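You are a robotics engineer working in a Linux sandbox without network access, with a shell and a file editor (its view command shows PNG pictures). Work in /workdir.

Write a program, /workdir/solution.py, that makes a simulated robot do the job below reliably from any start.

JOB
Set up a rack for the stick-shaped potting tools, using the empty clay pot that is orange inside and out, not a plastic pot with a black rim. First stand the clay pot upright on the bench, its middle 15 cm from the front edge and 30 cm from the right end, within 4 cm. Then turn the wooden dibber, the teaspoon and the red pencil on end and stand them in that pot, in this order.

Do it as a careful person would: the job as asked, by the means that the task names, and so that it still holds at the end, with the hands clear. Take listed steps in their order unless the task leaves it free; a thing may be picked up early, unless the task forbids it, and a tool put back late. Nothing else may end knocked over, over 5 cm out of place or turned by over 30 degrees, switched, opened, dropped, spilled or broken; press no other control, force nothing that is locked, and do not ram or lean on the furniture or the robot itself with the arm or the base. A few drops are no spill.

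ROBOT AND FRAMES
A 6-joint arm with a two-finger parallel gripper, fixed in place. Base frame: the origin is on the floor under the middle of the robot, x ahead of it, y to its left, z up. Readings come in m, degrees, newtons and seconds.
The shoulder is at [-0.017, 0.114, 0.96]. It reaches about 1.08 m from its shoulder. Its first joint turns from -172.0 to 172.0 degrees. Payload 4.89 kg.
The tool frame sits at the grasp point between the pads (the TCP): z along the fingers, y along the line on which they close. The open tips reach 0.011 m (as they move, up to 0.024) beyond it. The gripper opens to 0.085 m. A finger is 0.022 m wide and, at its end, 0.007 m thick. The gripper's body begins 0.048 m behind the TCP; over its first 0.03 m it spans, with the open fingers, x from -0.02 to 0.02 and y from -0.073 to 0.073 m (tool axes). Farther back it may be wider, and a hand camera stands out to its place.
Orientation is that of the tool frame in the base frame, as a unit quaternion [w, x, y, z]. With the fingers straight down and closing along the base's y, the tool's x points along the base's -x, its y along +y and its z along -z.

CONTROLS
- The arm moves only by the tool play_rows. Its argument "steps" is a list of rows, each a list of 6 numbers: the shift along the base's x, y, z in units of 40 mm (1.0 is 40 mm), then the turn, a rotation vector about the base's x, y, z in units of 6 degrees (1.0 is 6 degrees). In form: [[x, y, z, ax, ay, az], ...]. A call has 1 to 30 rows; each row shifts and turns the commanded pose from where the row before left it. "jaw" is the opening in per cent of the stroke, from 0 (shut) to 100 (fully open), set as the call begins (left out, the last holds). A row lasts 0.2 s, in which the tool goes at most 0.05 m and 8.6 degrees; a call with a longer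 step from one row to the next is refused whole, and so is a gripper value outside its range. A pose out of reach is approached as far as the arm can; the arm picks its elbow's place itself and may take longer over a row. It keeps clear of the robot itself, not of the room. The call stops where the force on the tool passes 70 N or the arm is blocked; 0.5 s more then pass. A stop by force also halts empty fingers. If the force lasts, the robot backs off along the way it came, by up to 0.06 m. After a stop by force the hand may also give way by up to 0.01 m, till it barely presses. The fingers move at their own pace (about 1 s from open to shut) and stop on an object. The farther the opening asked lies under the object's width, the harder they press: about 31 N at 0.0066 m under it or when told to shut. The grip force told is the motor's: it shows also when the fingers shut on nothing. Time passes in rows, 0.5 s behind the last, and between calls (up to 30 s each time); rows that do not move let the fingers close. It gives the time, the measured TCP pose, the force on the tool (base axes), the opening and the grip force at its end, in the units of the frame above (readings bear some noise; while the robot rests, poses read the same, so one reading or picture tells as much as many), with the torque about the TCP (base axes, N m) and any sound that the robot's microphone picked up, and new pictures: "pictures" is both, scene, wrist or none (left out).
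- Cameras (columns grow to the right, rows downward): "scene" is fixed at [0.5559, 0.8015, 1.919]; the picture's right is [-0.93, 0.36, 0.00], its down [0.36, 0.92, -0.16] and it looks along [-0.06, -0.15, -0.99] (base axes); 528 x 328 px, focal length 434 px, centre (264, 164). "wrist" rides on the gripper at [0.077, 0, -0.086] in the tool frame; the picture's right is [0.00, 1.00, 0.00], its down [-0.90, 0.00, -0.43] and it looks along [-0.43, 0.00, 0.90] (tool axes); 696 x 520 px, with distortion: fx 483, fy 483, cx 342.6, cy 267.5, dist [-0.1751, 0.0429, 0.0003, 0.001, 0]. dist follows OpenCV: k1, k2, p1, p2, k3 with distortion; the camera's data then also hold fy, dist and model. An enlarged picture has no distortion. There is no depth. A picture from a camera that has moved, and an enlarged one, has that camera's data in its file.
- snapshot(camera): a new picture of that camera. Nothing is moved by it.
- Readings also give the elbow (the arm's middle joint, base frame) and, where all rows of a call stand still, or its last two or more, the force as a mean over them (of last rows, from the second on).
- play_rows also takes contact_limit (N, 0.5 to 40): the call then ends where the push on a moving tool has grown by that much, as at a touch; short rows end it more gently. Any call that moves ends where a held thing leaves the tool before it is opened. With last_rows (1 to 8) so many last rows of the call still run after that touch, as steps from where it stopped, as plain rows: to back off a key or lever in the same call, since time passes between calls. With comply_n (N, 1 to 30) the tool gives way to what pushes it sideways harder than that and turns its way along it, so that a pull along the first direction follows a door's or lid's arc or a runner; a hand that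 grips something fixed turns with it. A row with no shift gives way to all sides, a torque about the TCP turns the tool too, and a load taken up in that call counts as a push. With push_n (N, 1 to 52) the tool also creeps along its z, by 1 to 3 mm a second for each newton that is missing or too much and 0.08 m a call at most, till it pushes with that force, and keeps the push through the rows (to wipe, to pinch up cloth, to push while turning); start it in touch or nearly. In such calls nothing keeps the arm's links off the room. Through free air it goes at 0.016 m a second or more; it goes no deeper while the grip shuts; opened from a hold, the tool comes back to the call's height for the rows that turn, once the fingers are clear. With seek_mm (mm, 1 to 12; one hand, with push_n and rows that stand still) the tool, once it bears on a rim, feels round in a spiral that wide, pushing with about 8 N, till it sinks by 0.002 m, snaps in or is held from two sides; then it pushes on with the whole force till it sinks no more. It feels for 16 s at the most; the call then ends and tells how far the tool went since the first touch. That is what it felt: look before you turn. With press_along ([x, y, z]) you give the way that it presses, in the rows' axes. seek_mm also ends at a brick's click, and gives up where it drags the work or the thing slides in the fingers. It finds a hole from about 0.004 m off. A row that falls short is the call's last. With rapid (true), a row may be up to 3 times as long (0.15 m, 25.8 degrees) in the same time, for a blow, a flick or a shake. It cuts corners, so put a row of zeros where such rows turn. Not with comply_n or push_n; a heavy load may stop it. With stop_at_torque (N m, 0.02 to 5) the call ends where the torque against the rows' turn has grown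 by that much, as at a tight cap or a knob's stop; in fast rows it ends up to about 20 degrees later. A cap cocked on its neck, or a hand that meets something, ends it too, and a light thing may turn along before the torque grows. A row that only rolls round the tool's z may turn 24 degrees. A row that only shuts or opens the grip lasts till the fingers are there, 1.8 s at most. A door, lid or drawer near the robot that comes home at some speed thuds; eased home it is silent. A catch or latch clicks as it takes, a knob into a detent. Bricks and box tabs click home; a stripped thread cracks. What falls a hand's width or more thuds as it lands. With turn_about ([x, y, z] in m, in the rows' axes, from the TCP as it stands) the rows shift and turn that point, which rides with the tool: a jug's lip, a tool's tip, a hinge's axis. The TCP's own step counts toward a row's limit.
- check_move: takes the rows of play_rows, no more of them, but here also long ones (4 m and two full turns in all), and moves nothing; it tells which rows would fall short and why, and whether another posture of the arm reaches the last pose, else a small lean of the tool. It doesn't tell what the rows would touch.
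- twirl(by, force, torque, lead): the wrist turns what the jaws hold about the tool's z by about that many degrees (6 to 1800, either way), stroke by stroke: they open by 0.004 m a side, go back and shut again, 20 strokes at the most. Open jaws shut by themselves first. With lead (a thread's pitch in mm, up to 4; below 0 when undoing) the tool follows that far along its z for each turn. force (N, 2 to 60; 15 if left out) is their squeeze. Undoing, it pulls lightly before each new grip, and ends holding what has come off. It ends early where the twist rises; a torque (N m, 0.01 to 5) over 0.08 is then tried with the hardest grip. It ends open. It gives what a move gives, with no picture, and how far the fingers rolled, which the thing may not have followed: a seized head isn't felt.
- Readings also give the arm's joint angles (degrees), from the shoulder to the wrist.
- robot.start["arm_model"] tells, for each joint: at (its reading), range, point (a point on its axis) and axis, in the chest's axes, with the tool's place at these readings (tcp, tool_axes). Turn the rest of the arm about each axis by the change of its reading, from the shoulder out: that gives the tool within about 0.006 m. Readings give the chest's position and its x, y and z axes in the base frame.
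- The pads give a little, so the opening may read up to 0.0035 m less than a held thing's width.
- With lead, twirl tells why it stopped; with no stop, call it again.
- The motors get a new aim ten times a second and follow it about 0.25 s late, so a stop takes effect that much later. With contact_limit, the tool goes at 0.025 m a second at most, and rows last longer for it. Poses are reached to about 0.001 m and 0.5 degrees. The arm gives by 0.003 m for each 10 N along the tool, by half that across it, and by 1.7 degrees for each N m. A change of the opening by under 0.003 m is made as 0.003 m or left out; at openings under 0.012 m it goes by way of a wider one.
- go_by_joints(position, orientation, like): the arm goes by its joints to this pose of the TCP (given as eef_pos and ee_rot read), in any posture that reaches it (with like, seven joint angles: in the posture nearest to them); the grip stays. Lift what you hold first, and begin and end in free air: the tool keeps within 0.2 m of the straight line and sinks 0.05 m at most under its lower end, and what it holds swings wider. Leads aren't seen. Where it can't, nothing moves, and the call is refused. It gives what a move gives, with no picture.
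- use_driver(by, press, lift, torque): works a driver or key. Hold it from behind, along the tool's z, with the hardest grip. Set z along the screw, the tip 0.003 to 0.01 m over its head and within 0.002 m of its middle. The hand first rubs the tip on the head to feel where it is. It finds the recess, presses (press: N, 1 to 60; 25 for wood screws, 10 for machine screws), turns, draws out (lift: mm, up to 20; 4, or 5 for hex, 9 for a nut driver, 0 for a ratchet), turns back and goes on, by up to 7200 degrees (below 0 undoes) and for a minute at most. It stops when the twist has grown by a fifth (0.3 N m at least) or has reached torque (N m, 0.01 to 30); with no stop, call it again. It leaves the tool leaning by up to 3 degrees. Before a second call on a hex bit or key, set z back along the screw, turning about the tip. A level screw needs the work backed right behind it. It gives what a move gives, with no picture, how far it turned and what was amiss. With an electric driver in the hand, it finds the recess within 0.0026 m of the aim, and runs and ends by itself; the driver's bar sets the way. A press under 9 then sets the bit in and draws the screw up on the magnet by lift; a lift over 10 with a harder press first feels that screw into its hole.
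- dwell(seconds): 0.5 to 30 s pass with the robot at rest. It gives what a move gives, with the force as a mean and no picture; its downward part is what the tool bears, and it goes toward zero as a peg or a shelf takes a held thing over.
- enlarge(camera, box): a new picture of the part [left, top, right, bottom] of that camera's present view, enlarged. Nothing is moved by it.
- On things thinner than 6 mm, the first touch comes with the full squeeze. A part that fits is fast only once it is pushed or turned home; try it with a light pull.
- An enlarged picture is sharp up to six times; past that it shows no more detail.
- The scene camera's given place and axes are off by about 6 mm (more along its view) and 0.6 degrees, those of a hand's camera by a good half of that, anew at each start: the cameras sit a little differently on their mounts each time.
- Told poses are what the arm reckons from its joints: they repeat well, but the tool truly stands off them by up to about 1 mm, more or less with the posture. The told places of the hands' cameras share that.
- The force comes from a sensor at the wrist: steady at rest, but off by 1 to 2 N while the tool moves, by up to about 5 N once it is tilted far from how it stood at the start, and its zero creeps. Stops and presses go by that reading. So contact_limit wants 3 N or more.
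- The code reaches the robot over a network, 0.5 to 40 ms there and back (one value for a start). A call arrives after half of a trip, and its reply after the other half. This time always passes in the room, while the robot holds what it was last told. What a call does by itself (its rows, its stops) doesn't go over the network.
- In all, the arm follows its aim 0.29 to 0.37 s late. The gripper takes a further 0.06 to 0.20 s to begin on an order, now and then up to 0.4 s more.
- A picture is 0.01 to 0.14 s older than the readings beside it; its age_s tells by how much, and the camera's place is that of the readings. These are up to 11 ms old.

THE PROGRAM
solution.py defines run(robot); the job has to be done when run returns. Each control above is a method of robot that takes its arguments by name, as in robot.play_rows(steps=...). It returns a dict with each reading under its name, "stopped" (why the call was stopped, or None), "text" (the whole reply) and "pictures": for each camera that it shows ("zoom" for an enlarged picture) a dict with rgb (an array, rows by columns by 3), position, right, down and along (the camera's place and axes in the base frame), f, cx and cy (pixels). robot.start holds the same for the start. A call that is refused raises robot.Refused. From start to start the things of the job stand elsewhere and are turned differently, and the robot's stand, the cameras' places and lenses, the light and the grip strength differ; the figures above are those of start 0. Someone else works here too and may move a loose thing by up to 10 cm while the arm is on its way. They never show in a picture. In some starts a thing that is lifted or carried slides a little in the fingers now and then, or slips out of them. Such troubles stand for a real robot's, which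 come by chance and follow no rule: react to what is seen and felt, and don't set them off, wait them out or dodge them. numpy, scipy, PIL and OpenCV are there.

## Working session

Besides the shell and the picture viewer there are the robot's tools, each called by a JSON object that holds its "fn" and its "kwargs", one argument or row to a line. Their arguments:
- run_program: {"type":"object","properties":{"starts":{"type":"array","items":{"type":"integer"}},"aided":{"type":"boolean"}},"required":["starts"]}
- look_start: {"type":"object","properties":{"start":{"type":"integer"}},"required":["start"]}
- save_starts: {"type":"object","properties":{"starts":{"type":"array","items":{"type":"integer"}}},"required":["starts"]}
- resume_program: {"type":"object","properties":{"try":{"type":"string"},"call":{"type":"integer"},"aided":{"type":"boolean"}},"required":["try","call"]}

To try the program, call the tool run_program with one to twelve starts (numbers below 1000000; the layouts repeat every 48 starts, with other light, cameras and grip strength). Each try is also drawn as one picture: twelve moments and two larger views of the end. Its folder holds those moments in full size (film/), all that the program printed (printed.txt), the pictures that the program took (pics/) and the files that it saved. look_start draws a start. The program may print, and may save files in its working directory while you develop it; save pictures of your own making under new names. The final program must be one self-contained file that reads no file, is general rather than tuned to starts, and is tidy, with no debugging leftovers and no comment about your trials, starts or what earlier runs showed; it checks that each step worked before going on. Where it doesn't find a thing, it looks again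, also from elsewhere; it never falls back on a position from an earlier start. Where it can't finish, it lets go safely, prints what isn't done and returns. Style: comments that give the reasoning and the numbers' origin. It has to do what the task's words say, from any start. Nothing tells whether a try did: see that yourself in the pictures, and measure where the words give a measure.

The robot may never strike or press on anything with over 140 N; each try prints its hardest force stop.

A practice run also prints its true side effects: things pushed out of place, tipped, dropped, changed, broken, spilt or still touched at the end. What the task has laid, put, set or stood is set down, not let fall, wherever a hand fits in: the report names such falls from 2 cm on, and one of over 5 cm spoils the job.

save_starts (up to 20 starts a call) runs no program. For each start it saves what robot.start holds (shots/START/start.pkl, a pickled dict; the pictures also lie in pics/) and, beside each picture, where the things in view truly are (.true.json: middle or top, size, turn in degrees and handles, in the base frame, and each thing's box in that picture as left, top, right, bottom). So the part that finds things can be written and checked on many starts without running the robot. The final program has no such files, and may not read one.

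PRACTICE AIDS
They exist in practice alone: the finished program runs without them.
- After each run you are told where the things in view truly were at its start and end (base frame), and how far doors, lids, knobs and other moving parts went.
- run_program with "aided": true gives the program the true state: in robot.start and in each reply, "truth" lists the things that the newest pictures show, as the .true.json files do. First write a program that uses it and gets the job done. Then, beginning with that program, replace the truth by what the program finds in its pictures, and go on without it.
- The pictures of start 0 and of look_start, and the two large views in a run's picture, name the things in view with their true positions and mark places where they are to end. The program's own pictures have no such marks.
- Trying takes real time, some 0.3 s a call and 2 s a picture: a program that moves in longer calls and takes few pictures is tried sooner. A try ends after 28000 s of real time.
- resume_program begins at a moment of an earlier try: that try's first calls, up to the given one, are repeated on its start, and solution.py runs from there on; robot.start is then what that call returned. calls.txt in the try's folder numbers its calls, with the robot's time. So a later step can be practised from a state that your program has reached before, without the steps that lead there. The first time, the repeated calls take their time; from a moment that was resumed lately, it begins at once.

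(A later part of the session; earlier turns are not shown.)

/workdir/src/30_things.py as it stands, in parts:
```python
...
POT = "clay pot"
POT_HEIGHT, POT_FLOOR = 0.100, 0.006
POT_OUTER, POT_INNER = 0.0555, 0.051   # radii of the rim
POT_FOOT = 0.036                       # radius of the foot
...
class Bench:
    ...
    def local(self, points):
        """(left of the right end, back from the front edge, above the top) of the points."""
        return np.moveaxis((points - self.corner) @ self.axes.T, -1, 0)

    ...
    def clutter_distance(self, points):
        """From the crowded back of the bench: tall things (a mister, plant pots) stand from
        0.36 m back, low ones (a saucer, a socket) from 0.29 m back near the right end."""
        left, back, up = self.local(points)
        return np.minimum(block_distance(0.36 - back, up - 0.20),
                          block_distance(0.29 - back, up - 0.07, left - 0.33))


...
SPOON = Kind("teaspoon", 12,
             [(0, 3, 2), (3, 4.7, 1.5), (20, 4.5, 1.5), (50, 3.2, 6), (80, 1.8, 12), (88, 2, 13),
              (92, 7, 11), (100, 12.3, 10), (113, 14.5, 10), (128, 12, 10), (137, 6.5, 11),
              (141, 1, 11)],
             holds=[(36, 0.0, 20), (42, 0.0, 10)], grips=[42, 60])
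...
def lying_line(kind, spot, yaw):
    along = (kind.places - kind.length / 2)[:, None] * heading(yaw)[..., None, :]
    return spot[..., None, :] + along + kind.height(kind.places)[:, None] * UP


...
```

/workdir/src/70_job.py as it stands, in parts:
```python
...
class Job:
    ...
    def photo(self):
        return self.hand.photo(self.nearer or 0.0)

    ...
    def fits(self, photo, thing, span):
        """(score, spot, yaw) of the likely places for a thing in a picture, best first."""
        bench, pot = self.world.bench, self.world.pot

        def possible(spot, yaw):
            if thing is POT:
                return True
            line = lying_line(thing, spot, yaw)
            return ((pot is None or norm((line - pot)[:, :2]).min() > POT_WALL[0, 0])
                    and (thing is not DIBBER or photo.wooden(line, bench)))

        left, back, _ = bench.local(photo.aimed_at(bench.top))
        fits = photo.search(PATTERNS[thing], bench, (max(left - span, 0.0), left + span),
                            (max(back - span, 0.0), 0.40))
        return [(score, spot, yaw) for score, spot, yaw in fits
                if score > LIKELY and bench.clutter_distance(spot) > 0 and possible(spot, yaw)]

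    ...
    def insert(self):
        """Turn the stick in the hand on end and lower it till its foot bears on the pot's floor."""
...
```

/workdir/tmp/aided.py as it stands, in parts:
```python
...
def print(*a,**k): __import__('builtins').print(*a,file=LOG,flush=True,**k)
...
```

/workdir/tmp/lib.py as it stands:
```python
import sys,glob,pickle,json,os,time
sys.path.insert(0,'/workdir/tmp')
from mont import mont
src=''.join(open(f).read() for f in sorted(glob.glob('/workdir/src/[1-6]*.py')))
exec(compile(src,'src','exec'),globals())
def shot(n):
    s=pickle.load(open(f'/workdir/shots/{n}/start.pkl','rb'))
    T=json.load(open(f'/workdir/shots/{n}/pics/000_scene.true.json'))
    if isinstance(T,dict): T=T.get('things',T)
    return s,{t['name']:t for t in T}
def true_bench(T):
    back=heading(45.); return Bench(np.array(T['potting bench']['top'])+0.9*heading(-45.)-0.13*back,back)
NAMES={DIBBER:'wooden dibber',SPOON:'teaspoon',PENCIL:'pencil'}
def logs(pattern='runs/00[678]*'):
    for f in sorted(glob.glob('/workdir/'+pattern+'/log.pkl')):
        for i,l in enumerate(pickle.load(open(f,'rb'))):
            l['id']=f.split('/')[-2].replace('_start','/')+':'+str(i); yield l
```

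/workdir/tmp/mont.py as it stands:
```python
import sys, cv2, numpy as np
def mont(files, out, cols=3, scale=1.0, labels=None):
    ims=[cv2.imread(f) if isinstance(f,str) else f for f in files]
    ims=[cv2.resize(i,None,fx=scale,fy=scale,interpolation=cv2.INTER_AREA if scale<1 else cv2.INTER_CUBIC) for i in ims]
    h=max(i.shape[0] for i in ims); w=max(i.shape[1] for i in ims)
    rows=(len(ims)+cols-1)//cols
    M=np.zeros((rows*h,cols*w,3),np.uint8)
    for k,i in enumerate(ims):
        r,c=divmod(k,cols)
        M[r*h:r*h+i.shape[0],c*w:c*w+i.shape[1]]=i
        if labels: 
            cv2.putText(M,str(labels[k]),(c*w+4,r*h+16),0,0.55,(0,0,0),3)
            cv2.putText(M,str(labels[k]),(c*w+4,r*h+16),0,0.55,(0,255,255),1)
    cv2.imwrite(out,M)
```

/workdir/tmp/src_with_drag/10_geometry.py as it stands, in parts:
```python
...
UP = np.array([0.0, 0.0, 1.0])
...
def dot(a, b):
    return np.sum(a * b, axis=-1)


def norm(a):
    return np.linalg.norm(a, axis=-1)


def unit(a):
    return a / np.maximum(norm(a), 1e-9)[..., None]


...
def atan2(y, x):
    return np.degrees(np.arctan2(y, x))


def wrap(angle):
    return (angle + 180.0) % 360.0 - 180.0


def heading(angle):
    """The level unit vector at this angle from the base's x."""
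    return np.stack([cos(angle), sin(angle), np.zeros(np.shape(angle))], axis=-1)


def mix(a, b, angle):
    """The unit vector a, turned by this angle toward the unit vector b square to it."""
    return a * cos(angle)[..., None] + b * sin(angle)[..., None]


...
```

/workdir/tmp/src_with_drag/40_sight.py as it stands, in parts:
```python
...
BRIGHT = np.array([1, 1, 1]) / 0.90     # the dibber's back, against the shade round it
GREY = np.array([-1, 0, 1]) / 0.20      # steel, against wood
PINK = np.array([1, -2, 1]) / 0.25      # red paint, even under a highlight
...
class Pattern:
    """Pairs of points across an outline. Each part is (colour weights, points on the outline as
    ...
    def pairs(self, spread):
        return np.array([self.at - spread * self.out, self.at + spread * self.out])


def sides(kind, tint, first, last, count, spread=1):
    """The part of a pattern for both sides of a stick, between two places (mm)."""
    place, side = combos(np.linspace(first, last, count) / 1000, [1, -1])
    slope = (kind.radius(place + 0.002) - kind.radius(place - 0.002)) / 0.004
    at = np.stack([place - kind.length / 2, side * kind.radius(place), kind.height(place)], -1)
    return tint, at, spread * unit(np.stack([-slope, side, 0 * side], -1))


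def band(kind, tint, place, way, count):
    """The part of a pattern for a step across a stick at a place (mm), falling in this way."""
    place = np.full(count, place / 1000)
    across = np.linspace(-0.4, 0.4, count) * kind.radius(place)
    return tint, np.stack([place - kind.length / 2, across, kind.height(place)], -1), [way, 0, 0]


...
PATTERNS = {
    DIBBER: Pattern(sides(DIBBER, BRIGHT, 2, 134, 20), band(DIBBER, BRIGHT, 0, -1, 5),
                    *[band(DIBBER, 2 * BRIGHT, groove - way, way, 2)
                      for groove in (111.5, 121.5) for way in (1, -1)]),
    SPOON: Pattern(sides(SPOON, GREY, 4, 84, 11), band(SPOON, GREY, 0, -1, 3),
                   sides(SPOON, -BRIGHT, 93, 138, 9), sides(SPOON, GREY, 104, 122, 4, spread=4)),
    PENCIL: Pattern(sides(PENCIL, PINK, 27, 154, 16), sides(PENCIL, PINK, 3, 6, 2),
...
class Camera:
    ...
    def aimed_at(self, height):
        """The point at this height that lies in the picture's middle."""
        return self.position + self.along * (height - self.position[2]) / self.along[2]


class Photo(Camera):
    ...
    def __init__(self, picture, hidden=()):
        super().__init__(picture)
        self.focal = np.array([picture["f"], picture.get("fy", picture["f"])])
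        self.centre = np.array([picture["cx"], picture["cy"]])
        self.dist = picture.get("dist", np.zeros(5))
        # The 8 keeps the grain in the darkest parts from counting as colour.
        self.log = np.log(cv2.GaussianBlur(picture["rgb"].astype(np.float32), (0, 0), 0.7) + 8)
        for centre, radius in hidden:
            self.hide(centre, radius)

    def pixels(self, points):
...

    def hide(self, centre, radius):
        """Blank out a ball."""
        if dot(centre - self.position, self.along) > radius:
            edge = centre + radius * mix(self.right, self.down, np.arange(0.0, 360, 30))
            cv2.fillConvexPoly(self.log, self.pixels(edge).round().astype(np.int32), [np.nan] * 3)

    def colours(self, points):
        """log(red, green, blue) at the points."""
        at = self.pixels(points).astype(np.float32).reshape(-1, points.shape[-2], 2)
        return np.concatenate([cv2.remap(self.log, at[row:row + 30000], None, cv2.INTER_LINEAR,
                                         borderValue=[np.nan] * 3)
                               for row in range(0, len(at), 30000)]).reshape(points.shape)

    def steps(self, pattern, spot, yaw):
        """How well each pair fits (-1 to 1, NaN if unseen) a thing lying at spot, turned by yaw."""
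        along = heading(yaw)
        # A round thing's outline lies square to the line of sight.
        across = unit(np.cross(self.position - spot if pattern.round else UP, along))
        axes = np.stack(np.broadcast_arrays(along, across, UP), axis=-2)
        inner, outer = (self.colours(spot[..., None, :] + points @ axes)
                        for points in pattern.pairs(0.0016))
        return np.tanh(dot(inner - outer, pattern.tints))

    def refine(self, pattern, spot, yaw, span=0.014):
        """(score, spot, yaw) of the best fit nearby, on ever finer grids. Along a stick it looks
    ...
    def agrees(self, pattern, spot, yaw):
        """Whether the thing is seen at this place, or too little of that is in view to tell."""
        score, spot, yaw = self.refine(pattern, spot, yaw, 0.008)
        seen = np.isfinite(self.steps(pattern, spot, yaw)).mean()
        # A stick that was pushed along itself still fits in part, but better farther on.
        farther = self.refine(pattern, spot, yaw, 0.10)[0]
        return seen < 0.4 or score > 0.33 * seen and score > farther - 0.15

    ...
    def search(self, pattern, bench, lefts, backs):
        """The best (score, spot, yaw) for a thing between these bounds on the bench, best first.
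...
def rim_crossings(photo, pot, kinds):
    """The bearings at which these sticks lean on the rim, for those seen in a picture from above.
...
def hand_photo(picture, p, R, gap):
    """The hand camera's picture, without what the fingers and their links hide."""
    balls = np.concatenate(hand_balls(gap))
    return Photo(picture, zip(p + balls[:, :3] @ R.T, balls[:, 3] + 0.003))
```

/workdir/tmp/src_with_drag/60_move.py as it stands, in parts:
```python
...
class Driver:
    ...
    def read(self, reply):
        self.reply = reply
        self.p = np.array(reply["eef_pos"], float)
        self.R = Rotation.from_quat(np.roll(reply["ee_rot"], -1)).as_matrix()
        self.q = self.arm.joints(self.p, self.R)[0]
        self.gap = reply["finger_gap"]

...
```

View /workdir/tmp/a.png

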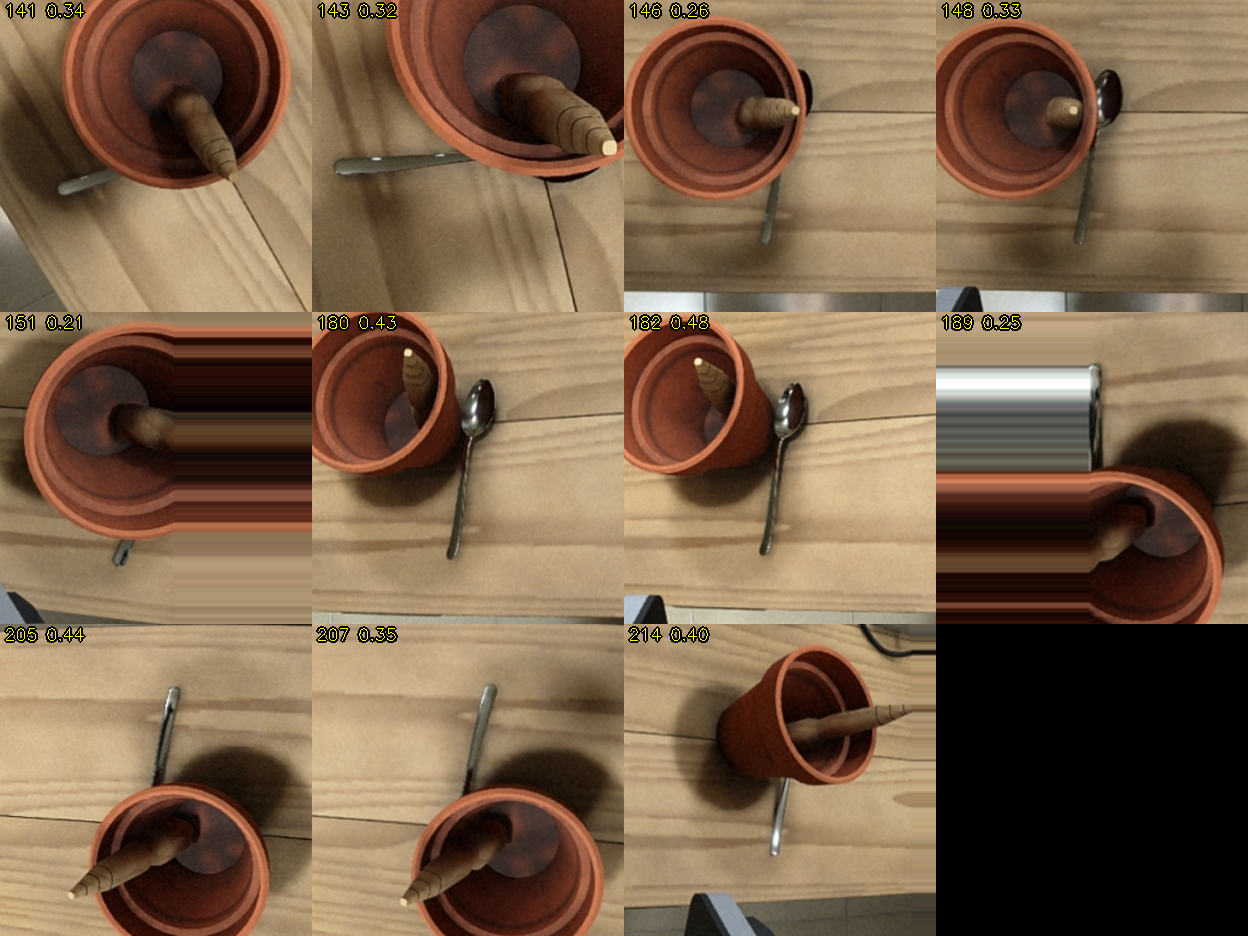

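```bash
cd /workdir && ls runs/*/log.pkl | wc -l; du -sh runs | cut -f1; cat > tmp/t28.py <<'E'
import sys; sys.path.insert(0,'tmp')
from lib import *
ims=[];lab=[];n=0;miss=0
for l in logs('runs/0[12]*'):
    if l['pic']['rgb'].shape[1]<600 or not l['tag'].endswith('find clay pot/look'): continue
    T=l['truth']; t=T.get('teaspoon'); pot=T.get('clay pot')
    if not t or not pot or t['centre'][2]<.84 or 'teaspoon' not in l['now']: continue
    pic=l['pic']; ph=hand_photo(dict(pic,position=pic['position']+(l['nearer'] or 0)*np.array(pic['along'])),l['p'],l['R'],l['gap'])
    c=np.array(pot['centre']); c[2]=.8
    sc,spot,_=ph.refine(PATTERNS[POT],c,0.)
    if sc<.7 or norm(ph.aimed_at(.88)[:2]-spot[:2])>.08: continue
    kinds=[k for k,nm in NAMES.items() if nm in T and T[nm]['centre'][2]>.84]
    seen=rim_crossings(ph,spot,kinds); n+=1
    d=np.array(t['centre'])-c; b=atan2(d[1],d[0])
    if SPOON not in seen or abs(wrap(seen[SPOON]-b))>40:
        miss+=1; u=ph.pixels(spot+.1*UP); ims.append(cv2.getRectSubPix(pic['rgb'][...,::-1].copy(),(330,330),tuple(map(float,u)))); lab.append(f"{l['id']} {seen.get(SPOON)} {b:.0f}")
print(n,miss); mont(ims[-16:],'tmp/a.png',4,1,lab[-16:]); print(lab)
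E
python3 tmp/t28.py
```

```text
86
4.8G
197 13
['012/14:42 None 11', '012/14:56 None 11', '012/28:15 None 25', '012/28:36 None 25', '012/28:37 None 25', '014/20:32 None 40', '014/20:33 None 40', '018/49:20 None 26', '018/50:18 None 10', '018/50:25 None 12', '018/50:26 None 12', '021/61:20 None -8', '022/62:23 None -162']
```

View /workdir/tmp/a.png

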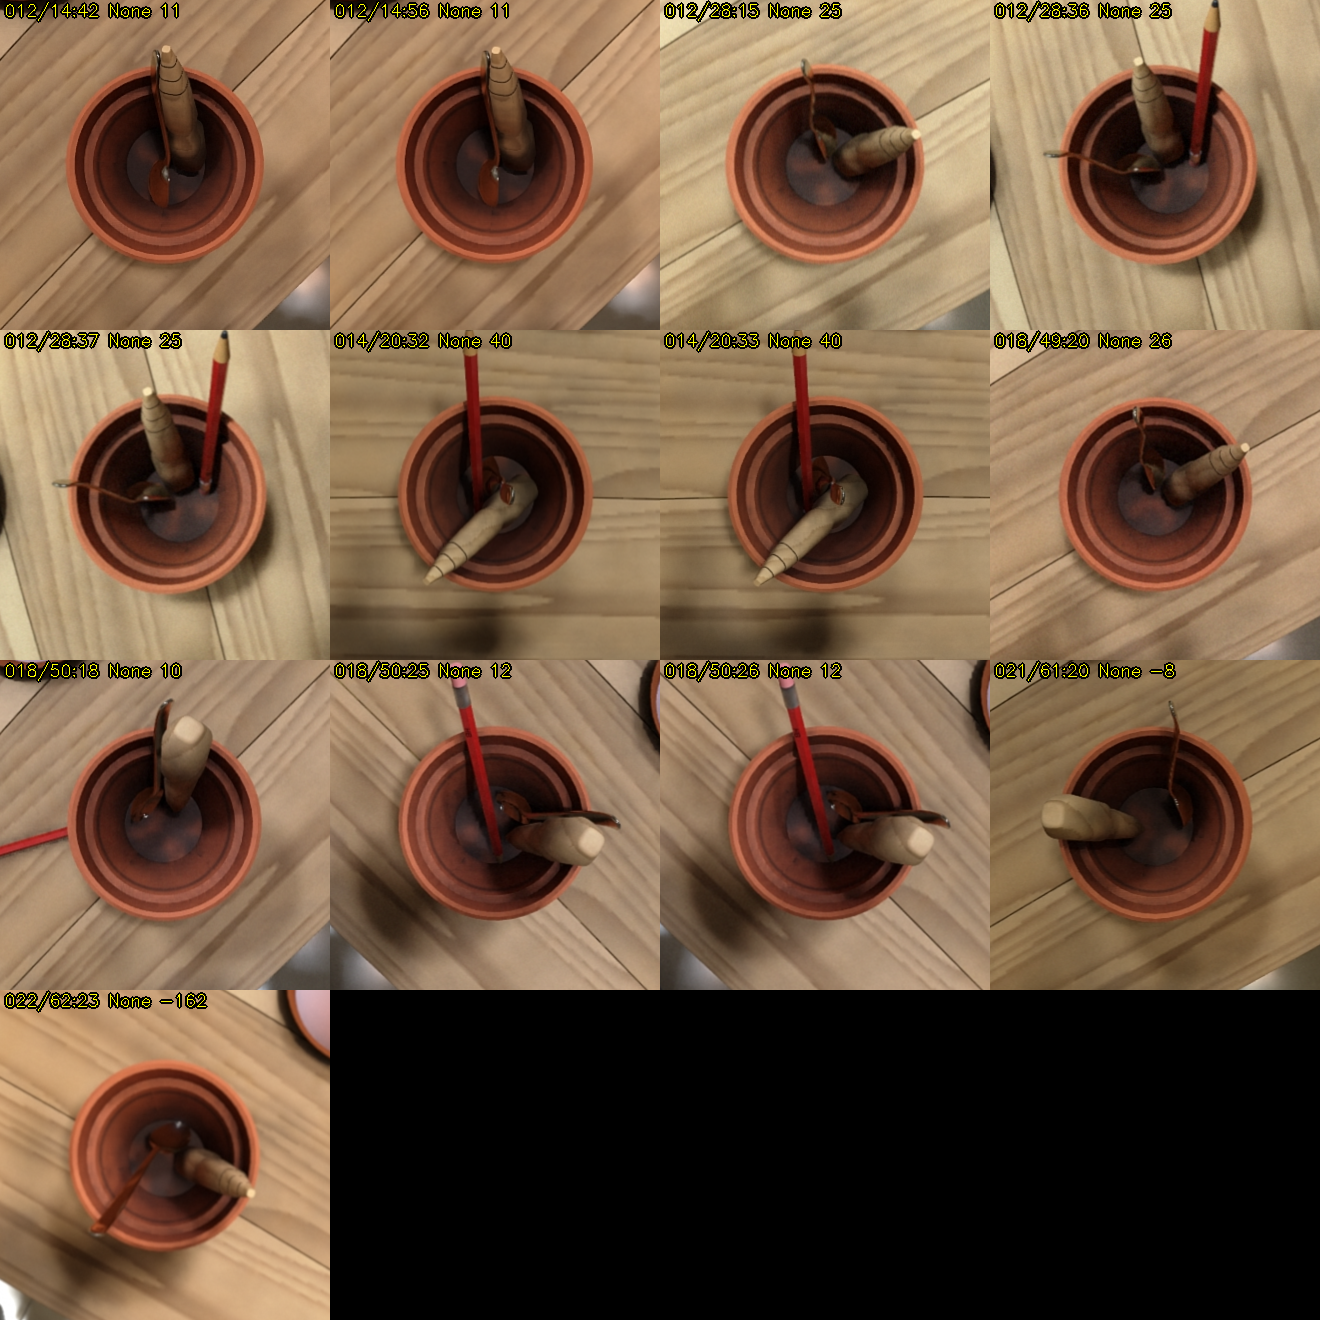

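```bash
cd /workdir && cat > tmp/t29.py <<'E'
# dataset: raw inner/outer colours round the true spoon and the best false candidates
import sys; sys.path.insert(0,'tmp')
from lib import *
import multiprocessing as mp
def work(f):
    out=[]; L=pickle.load(open(f,'rb')); rng=np.random.default_rng(0)
    for i,l in enumerate(L):
        if l['pic']['rgb'].shape[1]<600 or not l['tag'].endswith('look') or 'potting bench' not in l['truth']: continue
        if not('teaspoon' in l['tag'] or '029' in f and rng.random()<.15 or rng.random()<.12): continue
        T=l['truth']; t=T.get('teaspoon'); pic=l['pic']; bench=true_bench(T)
        pic=dict(pic,position=pic['position']+(l['nearer'] or 0)*np.array(pic['along']))
        ph=hand_photo(pic,l['p'],l['R'],l['gap']); left,back,_=bench.local(ph.aimed_at(.8))
        fits=ph.search(PATTERNS[SPOON],bench,(max(left-.3,0),left+.3),(0,.40))
        true=None
        if t and t['centre'][2]<.82 and 'teaspoon' in l['now']:
            c=np.array(t['centre']); c[2]=.8; true=ph.refine(PATTERNS[SPOON],c,t['yaw'],.006)
            if np.isfinite(ph.steps(PATTERNS[SPOON],*true[1:])).mean()<.9: true=None
        out.append(dict(id=f.split('/')[-2]+':'+str(i),pic=pic,p=l['p'],R=l['R'],gap=l['gap'],true=true,fits=fits,T={k:T.get(k) for k in('teaspoon','clay pot','potting bench')},dist=norm(ph.aimed_at(.8)-ph.position)))
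    return out
if __name__=='__main__':
    F=sorted(glob.glob('runs/01[89]*/log.pkl')+glob.glob('runs/02*/log.pkl'))
    with mp.Pool(2) as M: R=sum(M.map(work,F),[])
    pickle.dump(R,open('/tmp/spoon.pkl','wb')); print(len(F),len(R),sum(r['true'] is not None for r in R))
E
time OMP_NUM_THREADS=1 python3 tmp/t29.py
```

```text
38 334 149
real	1m28.078s
user	2m42.676s
sys	0m4.127s
```

```bash
cd /workdir && cat > tmp/t30.py <<'E'
import sys; sys.path.insert(0,'tmp')
from lib import *
import multiprocessing as mp
D=pickle.load(open('/tmp/spoon.pkl','rb'))
PAT=PATTERNS[SPOON]; isgrey=np.all(np.isclose(PAT.tints,GREY),axis=1)
def mk(fn):
    class P2(Photo):
        def steps(self,pattern,spot,yaw):
            along=heading(yaw); across=unit(np.cross(self.position-spot,along)); axes=np.stack(np.broadcast_arrays(along,across,UP),axis=-2)
            i,o=(self.colours(spot[...,None,:]+pt@axes) for pt in pattern.pairs(.0016)); d=i-o
            return np.tanh(fn(d@GREY,d@BRIGHT))
    return P2
V={'now':lambda g,b:np.where(isgrey,g,-b),
   'lin.3':lambda g,b:np.where(isgrey,g-.3*b,-b),
   'max.5':lambda g,b:np.where(isgrey,np.maximum(g,-.5*b),-b),
   'maxoff':lambda g,b:np.where(isgrey,np.maximum(g,-b-.7),-b),
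   'maxoff2':lambda g,b:np.where(isgrey,np.maximum(g,-b-.7),np.maximum(-b,g-.7)),
   'all':lambda g,b:np.maximum(g-.2,-b-.5),
   'abs':lambda g,b:np.where(isgrey,np.maximum(g,np.abs(b)-.7),np.maximum(-b,np.abs(b)-1)),
}
def one(i):
    r=D[i]; ph=hand_photo(r['pic'],r['p'],r['R'],r['gap']); bench=true_bench(r['T']); t=r['T']['teaspoon']; pot=r['T']['clay pot']
    pc=np.array(pot['centre'])*[1,1,0]+.8*UP if pot else np.zeros(3)
    def hidden(spot,yaw):
        line=lying_line(SPOON,spot,yaw); at=line+(ph.position-line)*((.9-line[:,2])/(ph.position[2]-line[:,2]))[:,None]
        return np.mean(norm((at-pc)[:,:2])<POT_OUTER)
    fl=[f for f in r['fits'] if not(t and norm(f[1][:2]-t['centre'][:2])<.09) and norm((lying_line(SPOON,f[1],f[2])-pc)[:,:2]).min()>.0325]
    res={}
    for n,fn in V.items():
        ph.__class__=mk(fn)
        tr=ph.refine(PAT,*r['true'][1:],.004)[0] if r['true'] else np.nan
        fs=[(ph.refine(PAT,f[1],f[2],.004)[0],bench.clutter_distance(f[1])>0) for f in fl[:4]]
        res[n]=tr,max([s for s,o in fs if o],default=0),max([s for s,o in fs if not o],default=0)
    return r['id'],r['dist'],hidden(*r['true'][1:]) if r['true'] else 1,norm(r['true'][1]-pc) if r['true'] else 1,res
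if __name__=='__main__':
    with mp.Pool(2) as M: R=M.map(one,range(len(D)))
    for n in V:
        for nm,sel in(('near',lambda r:r[1]<.38),('far',lambda r:r[1]>=.38)):
            tr=np.array([r[4][n][0] for r in R if sel(r) and r[2]<.1]); fo=np.array([r[4][n][1] for r in R if sel(r)]); fc=np.array([r[4][n][2] for r in R if sel(r)])
            print(f'{n:8s}{nm:5s} true n={len(tr)}',np.sort(tr)[:5].round(2),'med',np.median(tr).round(2),' false open',np.sort(fo)[-4:].round(2),'clutter',np.sort(fc)[-3:].round(2))
    for r in R:
        if r[3]<.085 and r[2]<.15: print(r[0],round(r[1],2),round(r[2],2),[round(float(r[4][n][0]),2) for n in V])
E
time OMP_NUM_THREADS=1 python3 tmp/t30.py
```

```text
now     near  true n=108 [0.52 0.53 0.56 0.58 0.59] med 0.75  false open [0.44 0.44 0.44 0.45] clutter [0.42 0.43 0.44]
now     far   true n=17 [0.28 0.32 0.33 0.43 0.47] med 0.57  false open [0.43 0.44 0.46 0.47] clutter [0.44 0.47 0.47]
lin.3   near  true n=108 [0.53 0.56 0.58 0.59 0.59] med 0.8  false open [0.46 0.46 0.48 0.51] clutter [0.52 0.54 0.55]
lin.3   far   true n=17 [0.4  0.41 0.45 0.48 0.49] med 0.59  false open [0.45 0.46 0.47 0.5 ] clutter [0.46 0.47 0.48]
max.5   near  true n=108 [0.66 0.69 0.72 0.72 0.73] med 0.8  false open [0.52 0.53 0.54 0.66] clutter [0.56 0.56 0.57]
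max.5   far   true n=17 [0.43 0.54 0.54 0.63 0.66] med 0.71  false open [0.59 0.59 0.64 0.64] clutter [0.52 0.53 0.53]
maxoff  near  true n=108 [0.66 0.7  0.7  0.72 0.73] med 0.82  false open [0.51 0.53 0.53 0.65] clutter [0.55 0.57 0.57]
maxoff  far   true n=17 [0.41 0.53 0.55 0.63 0.66] med 0.72  false open [0.6  0.62 0.67 0.68] clutter [0.52 0.52 0.52]
maxoff2 near  true n=108 [0.68 0.73 0.75 0.78 0.78] med 0.85  false open [0.53 0.54 0.59 0.66] clutter [0.55 0.57 0.57]
maxoff2 far   true n=17 [0.42 0.57 0.57 0.7  0.72] med 0.8  false open [0.61 0.62 0.67 0.68] clutter [0.54 0.55 0.55]
all     near  true n=108 [0.63 0.65 0.67 0.67 0.69] med 0.82  false open [0.44 0.49 0.54 0.58] clutter [0.46 0.46 0.47]
all     far   true n=17 [0.51 0.52 0.57 0.64 0.68] med 0.77  false open [0.56 0.58 0.62 0.63] clutter [0.46 0.47 0.48]
abs     near  true n=108 [0.66 0.75 0.78 0.78 0.79] med 0.86  false open [0.55 0.56 0.58 0.65] clutter [0.59 0.6  0.62]
abs     far   true n=17 [0.54 0.57 0.64 0.72 0.74] med 0.8  false open [0.62 0.62 0.67 0.68] clutter [0.56 0.57 0.58]
028_start42:3 0.3 0.0 [0.53, 0.56, 0.73, 0.7, 0.73, 0.71, 0.75]
028_start42:6 0.38 0.14 [0.65, 0.78, 0.79, 0.81, 0.81, 0.76, 0.81]
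028_start42:7 0.3 0.0 [0.73, 0.84, 0.82, 0.84, 0.87, 0.86, 0.88]
029_start10:18 0.46 0.0 [0.33, 0.41, 0.43, 0.41, 0.42, 0.51, 0.54]
029_start10:22 0.44 0.0 [0.43, 0.59, 0.67, 0.68, 0.76, 0.74, 0.74]
029_start10:23 0.44 0.0 [0.48, 0.54, 0.69, 0.69, 0.81, 0.79, 0.8]
029_start10:32 0.46 0.0 [0.28, 0.4, 0.54, 0.53, 0.57, 0.57, 0.64]
029_start10:36 0.44 0.0 [0.47, 0.55, 0.66, 0.68, 0.79, 0.77, 0.77]
029_start4:21 0.44 0.0 [0.72, 0.58, 0.73, 0.73, 0.75, 0.77, 0.78]
029_start4:22 0.29 0.0 [0.68, 0.53, 0.69, 0.7, 0.8, 0.77, 0.88]
029_start5:29 0.47 0.0 [0.57, 0.49, 0.63, 0.63, 0.7, 0.68, 0.92]
029_start5:30 0.31 0.0 [0.63, 0.66, 0.73, 0.74, 0.75, 0.71, 0.87]
029_start5:33 0.38 0.0 [0.66, 0.48, 0.66, 0.66, 0.8, 0.79, 0.8]
029_start5:34 0.3 0.0 [0.75, 0.61, 0.75, 0.76, 0.83, 0.81, 0.84]
029_start5:35 0.3 0.0 [0.75, 0.61, 0.76, 0.76, 0.85, 0.81, 0.86]
029_start5:36 0.3 0.0 [0.71, 0.6, 0.72, 0.73, 0.82, 0.79, 0.86]
029_start5:37 0.3 0.0 [0.74, 0.59, 0.75, 0.75, 0.84, 0.8, 0.87]
029_start5:38 0.3 0.0 [0.75, 0.63, 0.77, 0.77, 0.85, 0.8, 0.87]
029_start5:39 0.3 0.0 [0.79, 0.66, 0.79, 0.79, 0.87, 0.84, 0.86]
029_start5:40 0.3 0.0 [0.77, 0.63, 0.78, 0.78, 0.86, 0.82, 0.87]
029_start5:41 0.3 0.0 [0.76, 0.61, 0.76, 0.77, 0.84, 0.81, 0.85]
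029_start5:42 0.3 0.0 [0.71, 0.59, 0.72, 0.72, 0.81, 0.76, 0.87]
029_start5:43 0.3 0.0 [0.78, 0.66, 0.79, 0.79, 0.87, 0.83, 0.86]
029_start5:44 0.3 0.0 [0.76, 0.63, 0.77, 0.76, 0.86, 0.81, 0.85]
029_start5:45 0.3 0.0 [0.74, 0.6, 0.74, 0.75, 0.84, 0.8, 0.86]
029_start5:46 0.3 0.0 [0.73, 0.6, 0.74, 0.75, 0.82, 0.78, 0.87]
029_start5:47 0.3 0.0 [0.77, 0.62, 0.78, 0.79, 0.86, 0.82, 0.87]
029_start5:48 0.3 0.0 [0.78, 0.64, 0.78, 0.78, 0.86, 0.81, 0.86]
029_start5:49 0.3 0.0 [0.78, 0.65, 0.79, 0.79, 0.85, 0.82, 0.86]
029_start5:50 0.3 0.0 [0.74, 0.59, 0.76, 0.76, 0.83, 0.79, 0.86]
029_start5:51 0.3 0.0 [0.74, 0.62, 0.76, 0.76, 0.85, 0.81, 0.87]
029_start5:52 0.3 0.0 [0.75, 0.59, 0.75, 0.75, 0.84, 0.8, 0.87]
029_start5:53 0.3 0.0 [0.75, 0.59, 0.76, 0.77, 0.84, 0.81, 0.85]
029_start5:54 0.3 0.0 [0.76, 0.62, 0.77, 0.77, 0.85, 0.79, 0.87]
029_start5:55 0.3 0.0 [0.74, 0.61, 0.75, 0.75, 0.85, 0.81, 0.84]
029_start5:56 0.3 0.0 [0.76, 0.65, 0.77, 0.77, 0.85, 0.83, 0.86]
029_start5:57 0.3 0.0 [0.78, 0.64, 0.8, 0.8, 0.86, 0.82, 0.86]
029_start5:58 0.3 0.0 [0.75, 0.62, 0.76, 0.76, 0.85, 0.8, 0.87]
029_start5:59 0.3 0.0 [0.75, 0.61, 0.75, 0.76, 0.86, 0.8, 0.87]
029_start5:60 0.3 0.0 [0.75, 0.58, 0.76, 0.76, 0.83, 0.81, 0.86]
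029_start7:13 0.3 0.14 [0.73, 0.73, 0.76, 0.75, 0.79, 0.77, 0.76]
029_start7:17 0.3 0.0 [0.85, 0.86, 0.87, 0.88, 0.88, 0.83, 0.88]
real	0m15.713s
user	0m28.908s
sys	0m0.647s
```

```bash
cd /workdir && cat > tmp/t31.py <<'E'
import sys; sys.path.insert(0,'tmp')
from lib import *
import t30
from t30 import *
t30.V.clear()
for a,b_,s in((.2,.5,1),(.3,.5,1),(.3,.8,1),(.2,.8,1),(.4,.6,1.5),(.3,.4,1)): t30.V[f'{a},{b_},{s}']=(lambda a,b_,s:lambda g,b:s*np.maximum(g-a,-b-b_))(a,b_,s)
V=t30.V
if __name__=='__main__':
    with mp.Pool(2) as M: R=M.map(one,range(len(D)))
    for n in V:
        for nm,sel in(('near',lambda r:r[1]<.38),('far',lambda r:r[1]>=.38)):
            tr=np.array([r[4][n][0] for r in R if sel(r) and r[2]<.1]); fo=np.array([r[4][n][1] for r in R if sel(r)]); fc=np.array([r[4][n][2] for r in R if sel(r)])
            print(f'{n:12s}{nm:5s}',np.sort(tr)[:5].round(2),'med',np.median(tr).round(2),' false open',np.sort(fo)[-5:].round(2),'clutter',np.sort(fc)[-3:].round(2))
    n='0.2,0.5,1'; ims=[];lab=[]
    for i in np.argsort([-r[4][n][1] for r in R])[:12]:
        r=D[i]; ph=hand_photo(r['pic'],r['p'],r['R'],r['gap']); ph.__class__=mk(V[n]); t=r['T']['teaspoon']
        f=min([ph.refine(PAT,f[1],f[2],.004) for f in r['fits']],key=lambda f:abs(f[0]-R[i][4][n][1]))
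        im=r['pic']['rgb'][...,::-1].copy(); u=ph.pixels(lying_line(SPOON,f[1],f[2]))
        for p in u[[0,-1]]: cv2.circle(im,tuple(p.round().astype(int)),3,(255,0,0),-1)
        ims.append(cv2.getRectSubPix(im,(280,280),tuple(map(float,u[10])))); lab.append(f"{r['id'][-12:]} {f[0]:.2f} {r['dist']:.2f}")
    mont(ims,'tmp/a.png',4,1,lab)
E
time OMP_NUM_THREADS=1 python3 tmp/t31.py
```

```text
0.2,0.5,1   near  [0.63 0.65 0.67 0.67 0.69] med 0.82  false open [0.44 0.44 0.49 0.54 0.58] clutter [0.46 0.46 0.47]
0.2,0.5,1   far   [0.51 0.52 0.57 0.64 0.68] med 0.77  false open [0.56 0.56 0.58 0.62 0.63] clutter [0.46 0.47 0.48]
0.3,0.5,1   near  [0.6  0.64 0.65 0.66 0.68] med 0.8  false open [0.41 0.41 0.46 0.51 0.56] clutter [0.42 0.43 0.44]
0.3,0.5,1   far   [0.48 0.48 0.54 0.61 0.65] med 0.76  false open [0.52 0.53 0.54 0.6  0.6 ] clutter [0.42 0.43 0.46]
0.3,0.8,1   near  [0.54 0.54 0.57 0.58 0.58] med 0.77  false open [0.35 0.36 0.4  0.47 0.49] clutter [0.39 0.39 0.4 ]
0.3,0.8,1   far   [0.33 0.42 0.48 0.58 0.62] med 0.7  false open [0.48 0.48 0.48 0.56 0.56] clutter [0.36 0.38 0.39]
0.2,0.8,1   near  [0.57 0.58 0.59 0.6  0.61] med 0.79  false open [0.38 0.39 0.44 0.51 0.51] clutter [0.43 0.43 0.43]
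0.2,0.8,1   far   [0.37 0.46 0.51 0.61 0.65] med 0.73  false open [0.5  0.52 0.53 0.58 0.59] clutter [0.4  0.42 0.42]
0.4,0.6,1.5 near  [0.65 0.69 0.69 0.71 0.71] med 0.86  false open [0.38 0.4  0.41 0.47 0.58] clutter [0.36 0.38 0.4 ]
0.4,0.6,1.5 far   [0.46 0.46 0.56 0.6  0.69] med 0.8  false open [0.5  0.51 0.52 0.56 0.57] clutter [0.39 0.39 0.44]
0.3,0.4,1   near  [0.62 0.66 0.68 0.69 0.71] med 0.81  false open [0.43 0.45 0.48 0.53 0.58] clutter [0.43 0.44 0.47]
0.3,0.4,1   far   [0.49 0.5  0.56 0.62 0.66] med 0.77  false open [0.54 0.55 0.55 0.61 0.61] clutter [0.44 0.44 0.49]
real	0m13.372s
user	0m23.933s
sys	0m0.653s
```

View /workdir/tmp/a.png

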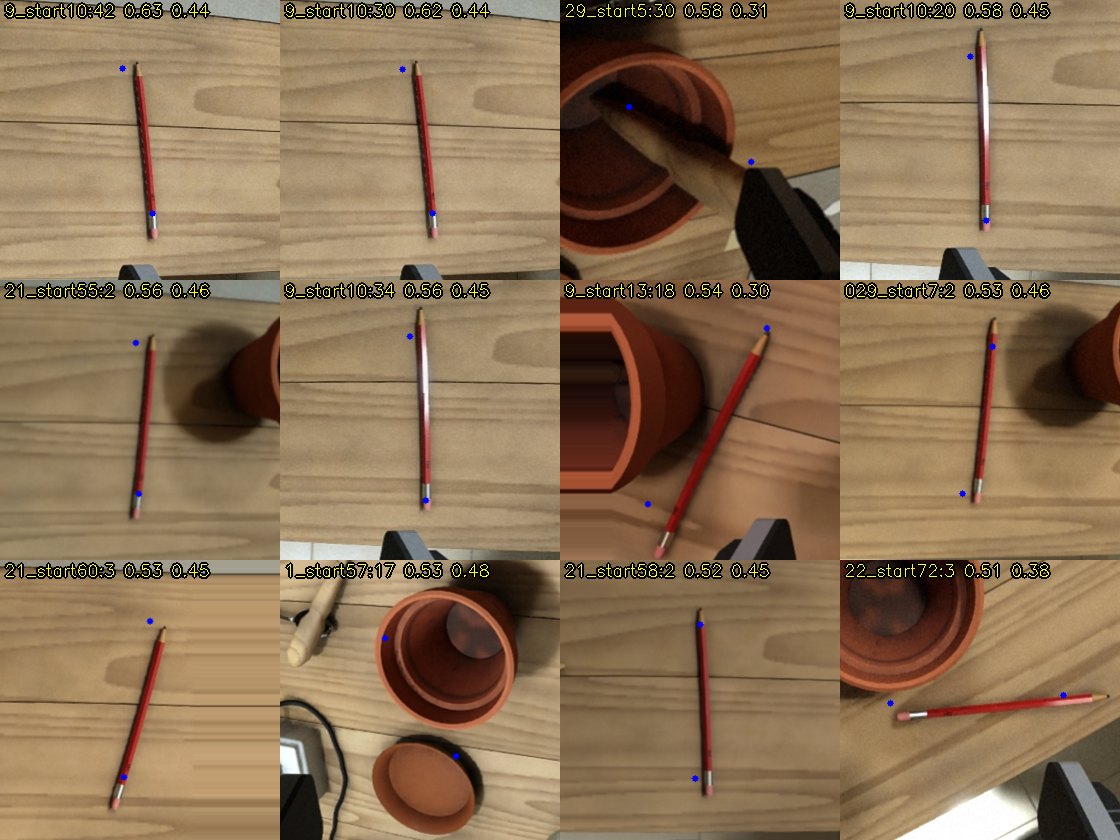

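```bash
cd /workdir && python3 - <<'E'
def sub(p,*pairs):
    s=open(p).read()
    for a,b in pairs:
        assert s.count(a)==1,(p,a,s.count(a)); s=s.replace(a,b)
    open(p,'w').write(s)
sub('src/40_sight.py',
('''        return np.array([self.at - spread * self.out, self.at + spread * self.out])
''','''        return np.array([self.at - spread * self.out, self.at + spread * self.out])

    def fit(self, steps):
        return dot(steps, self.tints)


class Steel(Pattern):
    """Polished steel mirrors the room, the hand or the pot. Anywhere on its outline it may be
    greyer or darker than the wood, by more than the grain varies, but never as red as paint."""

    def fit(self, steps):
        unlike_wood = np.maximum(steps @ GREY - 0.4, -steps @ BRIGHT - 0.6)
        return 1.5 * np.minimum(unlike_wood, 2.5 - steps @ PINK)
'''),
('''    SPOON: Pattern(sides(SPOON, GREY, 4, 84, 11), band(SPOON, GREY, 0, -1, 3),
                   sides(SPOON, -BRIGHT''','''    SPOON: Steel(sides(SPOON, GREY, 4, 84, 11), band(SPOON, GREY, 0, -1, 3),
                 sides(SPOON, -BRIGHT'''),
('np.tanh(dot(inner - outer, pattern.tints))','np.tanh(pattern.fit(inner - outer))'),
('''        for centre, radius in hidden:
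            self.hide(centre, radius)
''','''        for centre, radius in hidden:
            self.hide(centre + radius * mix(self.right, self.down, np.arange(0.0, 360, 30)))
'''),
('''    def hide(self, centre, radius):
        """Blank out a ball."""
        if dot(centre - self.position, self.along) > radius:
            edge = centre + radius * mix(self.right, self.down, np.arange(0.0, 360, 30))
            cv2.fillConvexPoly(self.log, self.pixels(edge).round().astype(np.int32), [np.nan] * 3)
''','''    def hide(self, outline):
        """Blank out all between these points, if they lie well before the camera."""
        if dot(outline - self.position, self.along).min() > 0.02:
            hull = cv2.convexHull(self.pixels(outline).round().astype(np.int32))
            cv2.fillConvexPoly(self.log, hull, [np.nan] * 3)

    def hide_pot(self, pot):
        round_ = heading(np.arange(0.0, 360, 15))
        self.hide(pot + np.concatenate([POT_FOOT * round_, POT_OUTER * round_ + POT_HEIGHT * UP]))
'''))
sub('src/70_job.py',
('''        left, back, _ = bench.local(photo.aimed_at(bench.top))
''','''        if thing is not POT and pot is not None:
            photo.hide_pot(pot)    # its rings and what stands in it are easily taken for sticks
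        left, back, _ = bench.local(photo.aimed_at(bench.top))
'''))
E
cat > tmp/t32.py <<'E'
import sys; sys.path.insert(0,'tmp')
from lib import *
import multiprocessing as mp
D=pickle.load(open('/tmp/spoon.pkl','rb')); PAT=PATTERNS[SPOON]
def one(i):
    r=D[i]; ph=hand_photo(r['pic'],r['p'],r['R'],r['gap']); bench=true_bench(r['T']); t=r['T']['teaspoon']; pot=r['T']['clay pot']
    pc=np.array(pot['centre'])*[1,1,0]+.8*UP if pot else np.zeros(3)
    if pot: ph.hide_pot(pc)
    left,back,_=bench.local(ph.aimed_at(.8)); sp=.17 if r['dist']<.38 else .3
    fits=[f for f in ph.search(PAT,bench,(max(left-sp,0),left+sp),(max(back-sp,0),.40)) if norm((lying_line(SPOON,f[1],f[2])-pc)[:,:2]).min()>.0325]
    lying=t and t['centre'][2]<.82
    tr=np.nan; err=None
    if r['true'] and np.isfinite(ph.steps(PAT,*r['true'][1:])).mean()>.85 and abs(bench.local(r['true'][1])[0]-left)<sp:
        ok=[f for f in fits if norm(f[1][:2]-t['centre'][:2])<.015]; tr=ok[0][0] if ok else -1
        if ok: e=ok[0][1][:2]-t['centre'][:2]; err=(1e3*e@heading(t['yaw'])[:2],1e3*e@heading(t['yaw']+90)[:2],wrap(ok[0][2]-t['yaw']),1e3*(r['true'][1][:2]-t['centre'][:2])@heading(t['yaw'])[:2],1e3*(r['true'][1][:2]-t['centre'][:2])@heading(t['yaw']+90)[:2],wrap(r['true'][2]-t['yaw']))
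    fl=[f for f in fits if not(lying and norm(f[1][:2]-t['centre'][:2])<.09)]
    return r['id'],r['dist'],tr,max([f[0] for f in fl if bench.clutter_distance(f[1])>0],default=0),max([f[0] for f in fl if bench.clutter_distance(f[1])<=0],default=0),err
if __name__=='__main__':
    with mp.Pool(2) as M: R=M.map(one,range(len(D)))
    for nm,sel in(('near',lambda r:r[1]<.38),('far',lambda r:r[1]>=.38)):
        S=[r for r in R if sel(r)]; T=sorted([(round(float(r[2]),2),r[0]) for r in S if np.isfinite(r[2])])
        print(nm,len(T),T[:6],'med',T[len(T)//2][0]); print('  open',sorted([(round(float(r[3]),2),r[0]) for r in S])[-5:]); print('  clutter',sorted([(round(float(r[4]),2),r[0]) for r in S])[-3:])
        E=np.array([r[5] for r in S if r[5]]); print('  err new/old mean',E.mean(0).round(1),'sd',E.std(0).round(1),'max',np.abs(E).max(0).round(1))
E
time OMP_NUM_THREADS=1 python3 tmp/t32.py
```

```text
near 108 [(0.65, '029_start7:23'), (0.69, '022_start62:16'), (0.69, '022_start62:17'), (0.69, '028_start42:3'), (0.71, '022_start62:19'), (0.73, '022_start62:20')] med 0.86
  open [(0.39, '029_start13:40'), (0.39, '029_start4:6'), (0.4, '029_start13:29'), (0.43, '029_start13:43'), (0.44, '029_start4:15')]
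  clutter [(0.4, '021_start57:27'), (0.4, '029_start9:13'), (0.4, '029_start9:15')]
  err new/old mean [ 1.7 -0.9  0.   1.4 -1.   0.1] sd [2.1 2.8 0.8 2.1 3.  1.2] max [7.1 5.3 4.4 6.  5.4 4.7]
far 14 [(-1.0, '021_start57:17'), (0.54, '029_start10:18'), (0.6, '021_start57:15'), (0.69, '029_start5:29'), (0.73, '028_start42:6'), (0.74, '029_start5:33')] med 0.8
  open [(0.38, '029_start8:8'), (0.39, '029_start3:9'), (0.41, '021_start59:2'), (0.42, '029_start1:2'), (0.44, '022_start62:2')]
  clutter [(0.43, '029_start7:44'), (0.44, '029_start4:20'), (0.45, '029_start10:40')]
  err new/old mean [ 2.4 -0.8  0.9  3.3 -1.   1.2] sd [3.4 2.4 1.5 3.5 2.5 2.2] max [9.6 5.3 3.7 8.9 4.6 4.7]
real	1m1.172s
user	1m56.061s
sys	0m2.812s
```

```bash
cd /workdir && cat > tmp/t33.py <<'E'
import sys; sys.path.insert(0,'tmp')
from lib import *
NEW=PATTERNS[SPOON]; OLD=Pattern(sides(SPOON, GREY, 4, 84, 11), band(SPOON, GREY, 0, -1, 3),sides(SPOON, -BRIGHT, 93, 138, 9), sides(SPOON, GREY, 104, 122, 4, spread=4))
rng=np.random.default_rng(0); R=[]
for l in logs('runs/0[12]*'):
    if not l['tag'].endswith('expect teaspoon') or l['pic']['rgb'].shape[1]<600 or 'teaspoon' not in l['now']: continue
    t=l['truth']['teaspoon']; c=np.array(t['centre']); c[2]=.8
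    if norm(c-l['last']['teaspoon'])>.012: continue
    pic=l['pic']; ph=hand_photo(dict(pic,position=pic['position']+(l['nearer'] or 0)*np.array(pic['along'])),l['p'],l['R'],l['gap'])
    row=[l['id']]
    offs=[(rng.uniform(.025,.08)*heading(rng.uniform(0,360)),rng.uniform(-15,15)) for _ in range(2)]+[(s*.04*heading(t['yaw']),0) for s in(1,-1)]
    for P in(OLD,NEW):
        sc,sp,y=ph.refine(P,l['last']['teaspoon'],t['yaw'],.008); seen=np.isfinite(ph.steps(P,sp,y)).mean()
        row+=[round(seen,2),round(sc/max(seen,.01),2),bool(ph.agrees(P,l['last']['teaspoon'],t['yaw'])),sum(bool(ph.agrees(P,c+o,t['yaw']+d)) for o,d in offs)]
    R.append(row)
print(len(R),'old agree',sum(r[3] for r in R),'false agree',sum(r[4] for r in R),'new',sum(r[7] for r in R),sum(r[8] for r in R))
for r in sorted([r for r in R if r[5]>=.4],key=lambda r:r[6])[:8]: print(*r)
D=pickle.load(open('/tmp/spoon.pkl','rb')); r=[d for d in D if d['id']=='021_start57:17'][0]; cv2.imwrite('tmp/a.png',r['pic']['rgb'][...,::-1])
E
time OMP_NUM_THREADS=1 python3 tmp/t33.py
```

```text
137 old agree 137 false agree 34 new 136 57
028/42:8 0.78 0.34 True 2 0.78 0.27 False 2
029/4:34 1.0 0.66 True 0 1.0 0.62 True 1
018/52:15 1.0 0.37 True 0 0.96 0.64 True 0
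029/7:27 1.0 0.56 True 0 1.0 0.65 True 0
010/7:15 1.0 0.45 True 0 1.0 0.66 True 1
021/54:11 1.0 0.5 True 0 1.0 0.66 True 0
012/14:21 0.98 0.63 True 0 1.0 0.7 True 1
010/6:11 1.0 0.51 True 0 1.0 0.71 True 0
real	2m47.608s
user	2m22.384s
sys	0m34.816s
```

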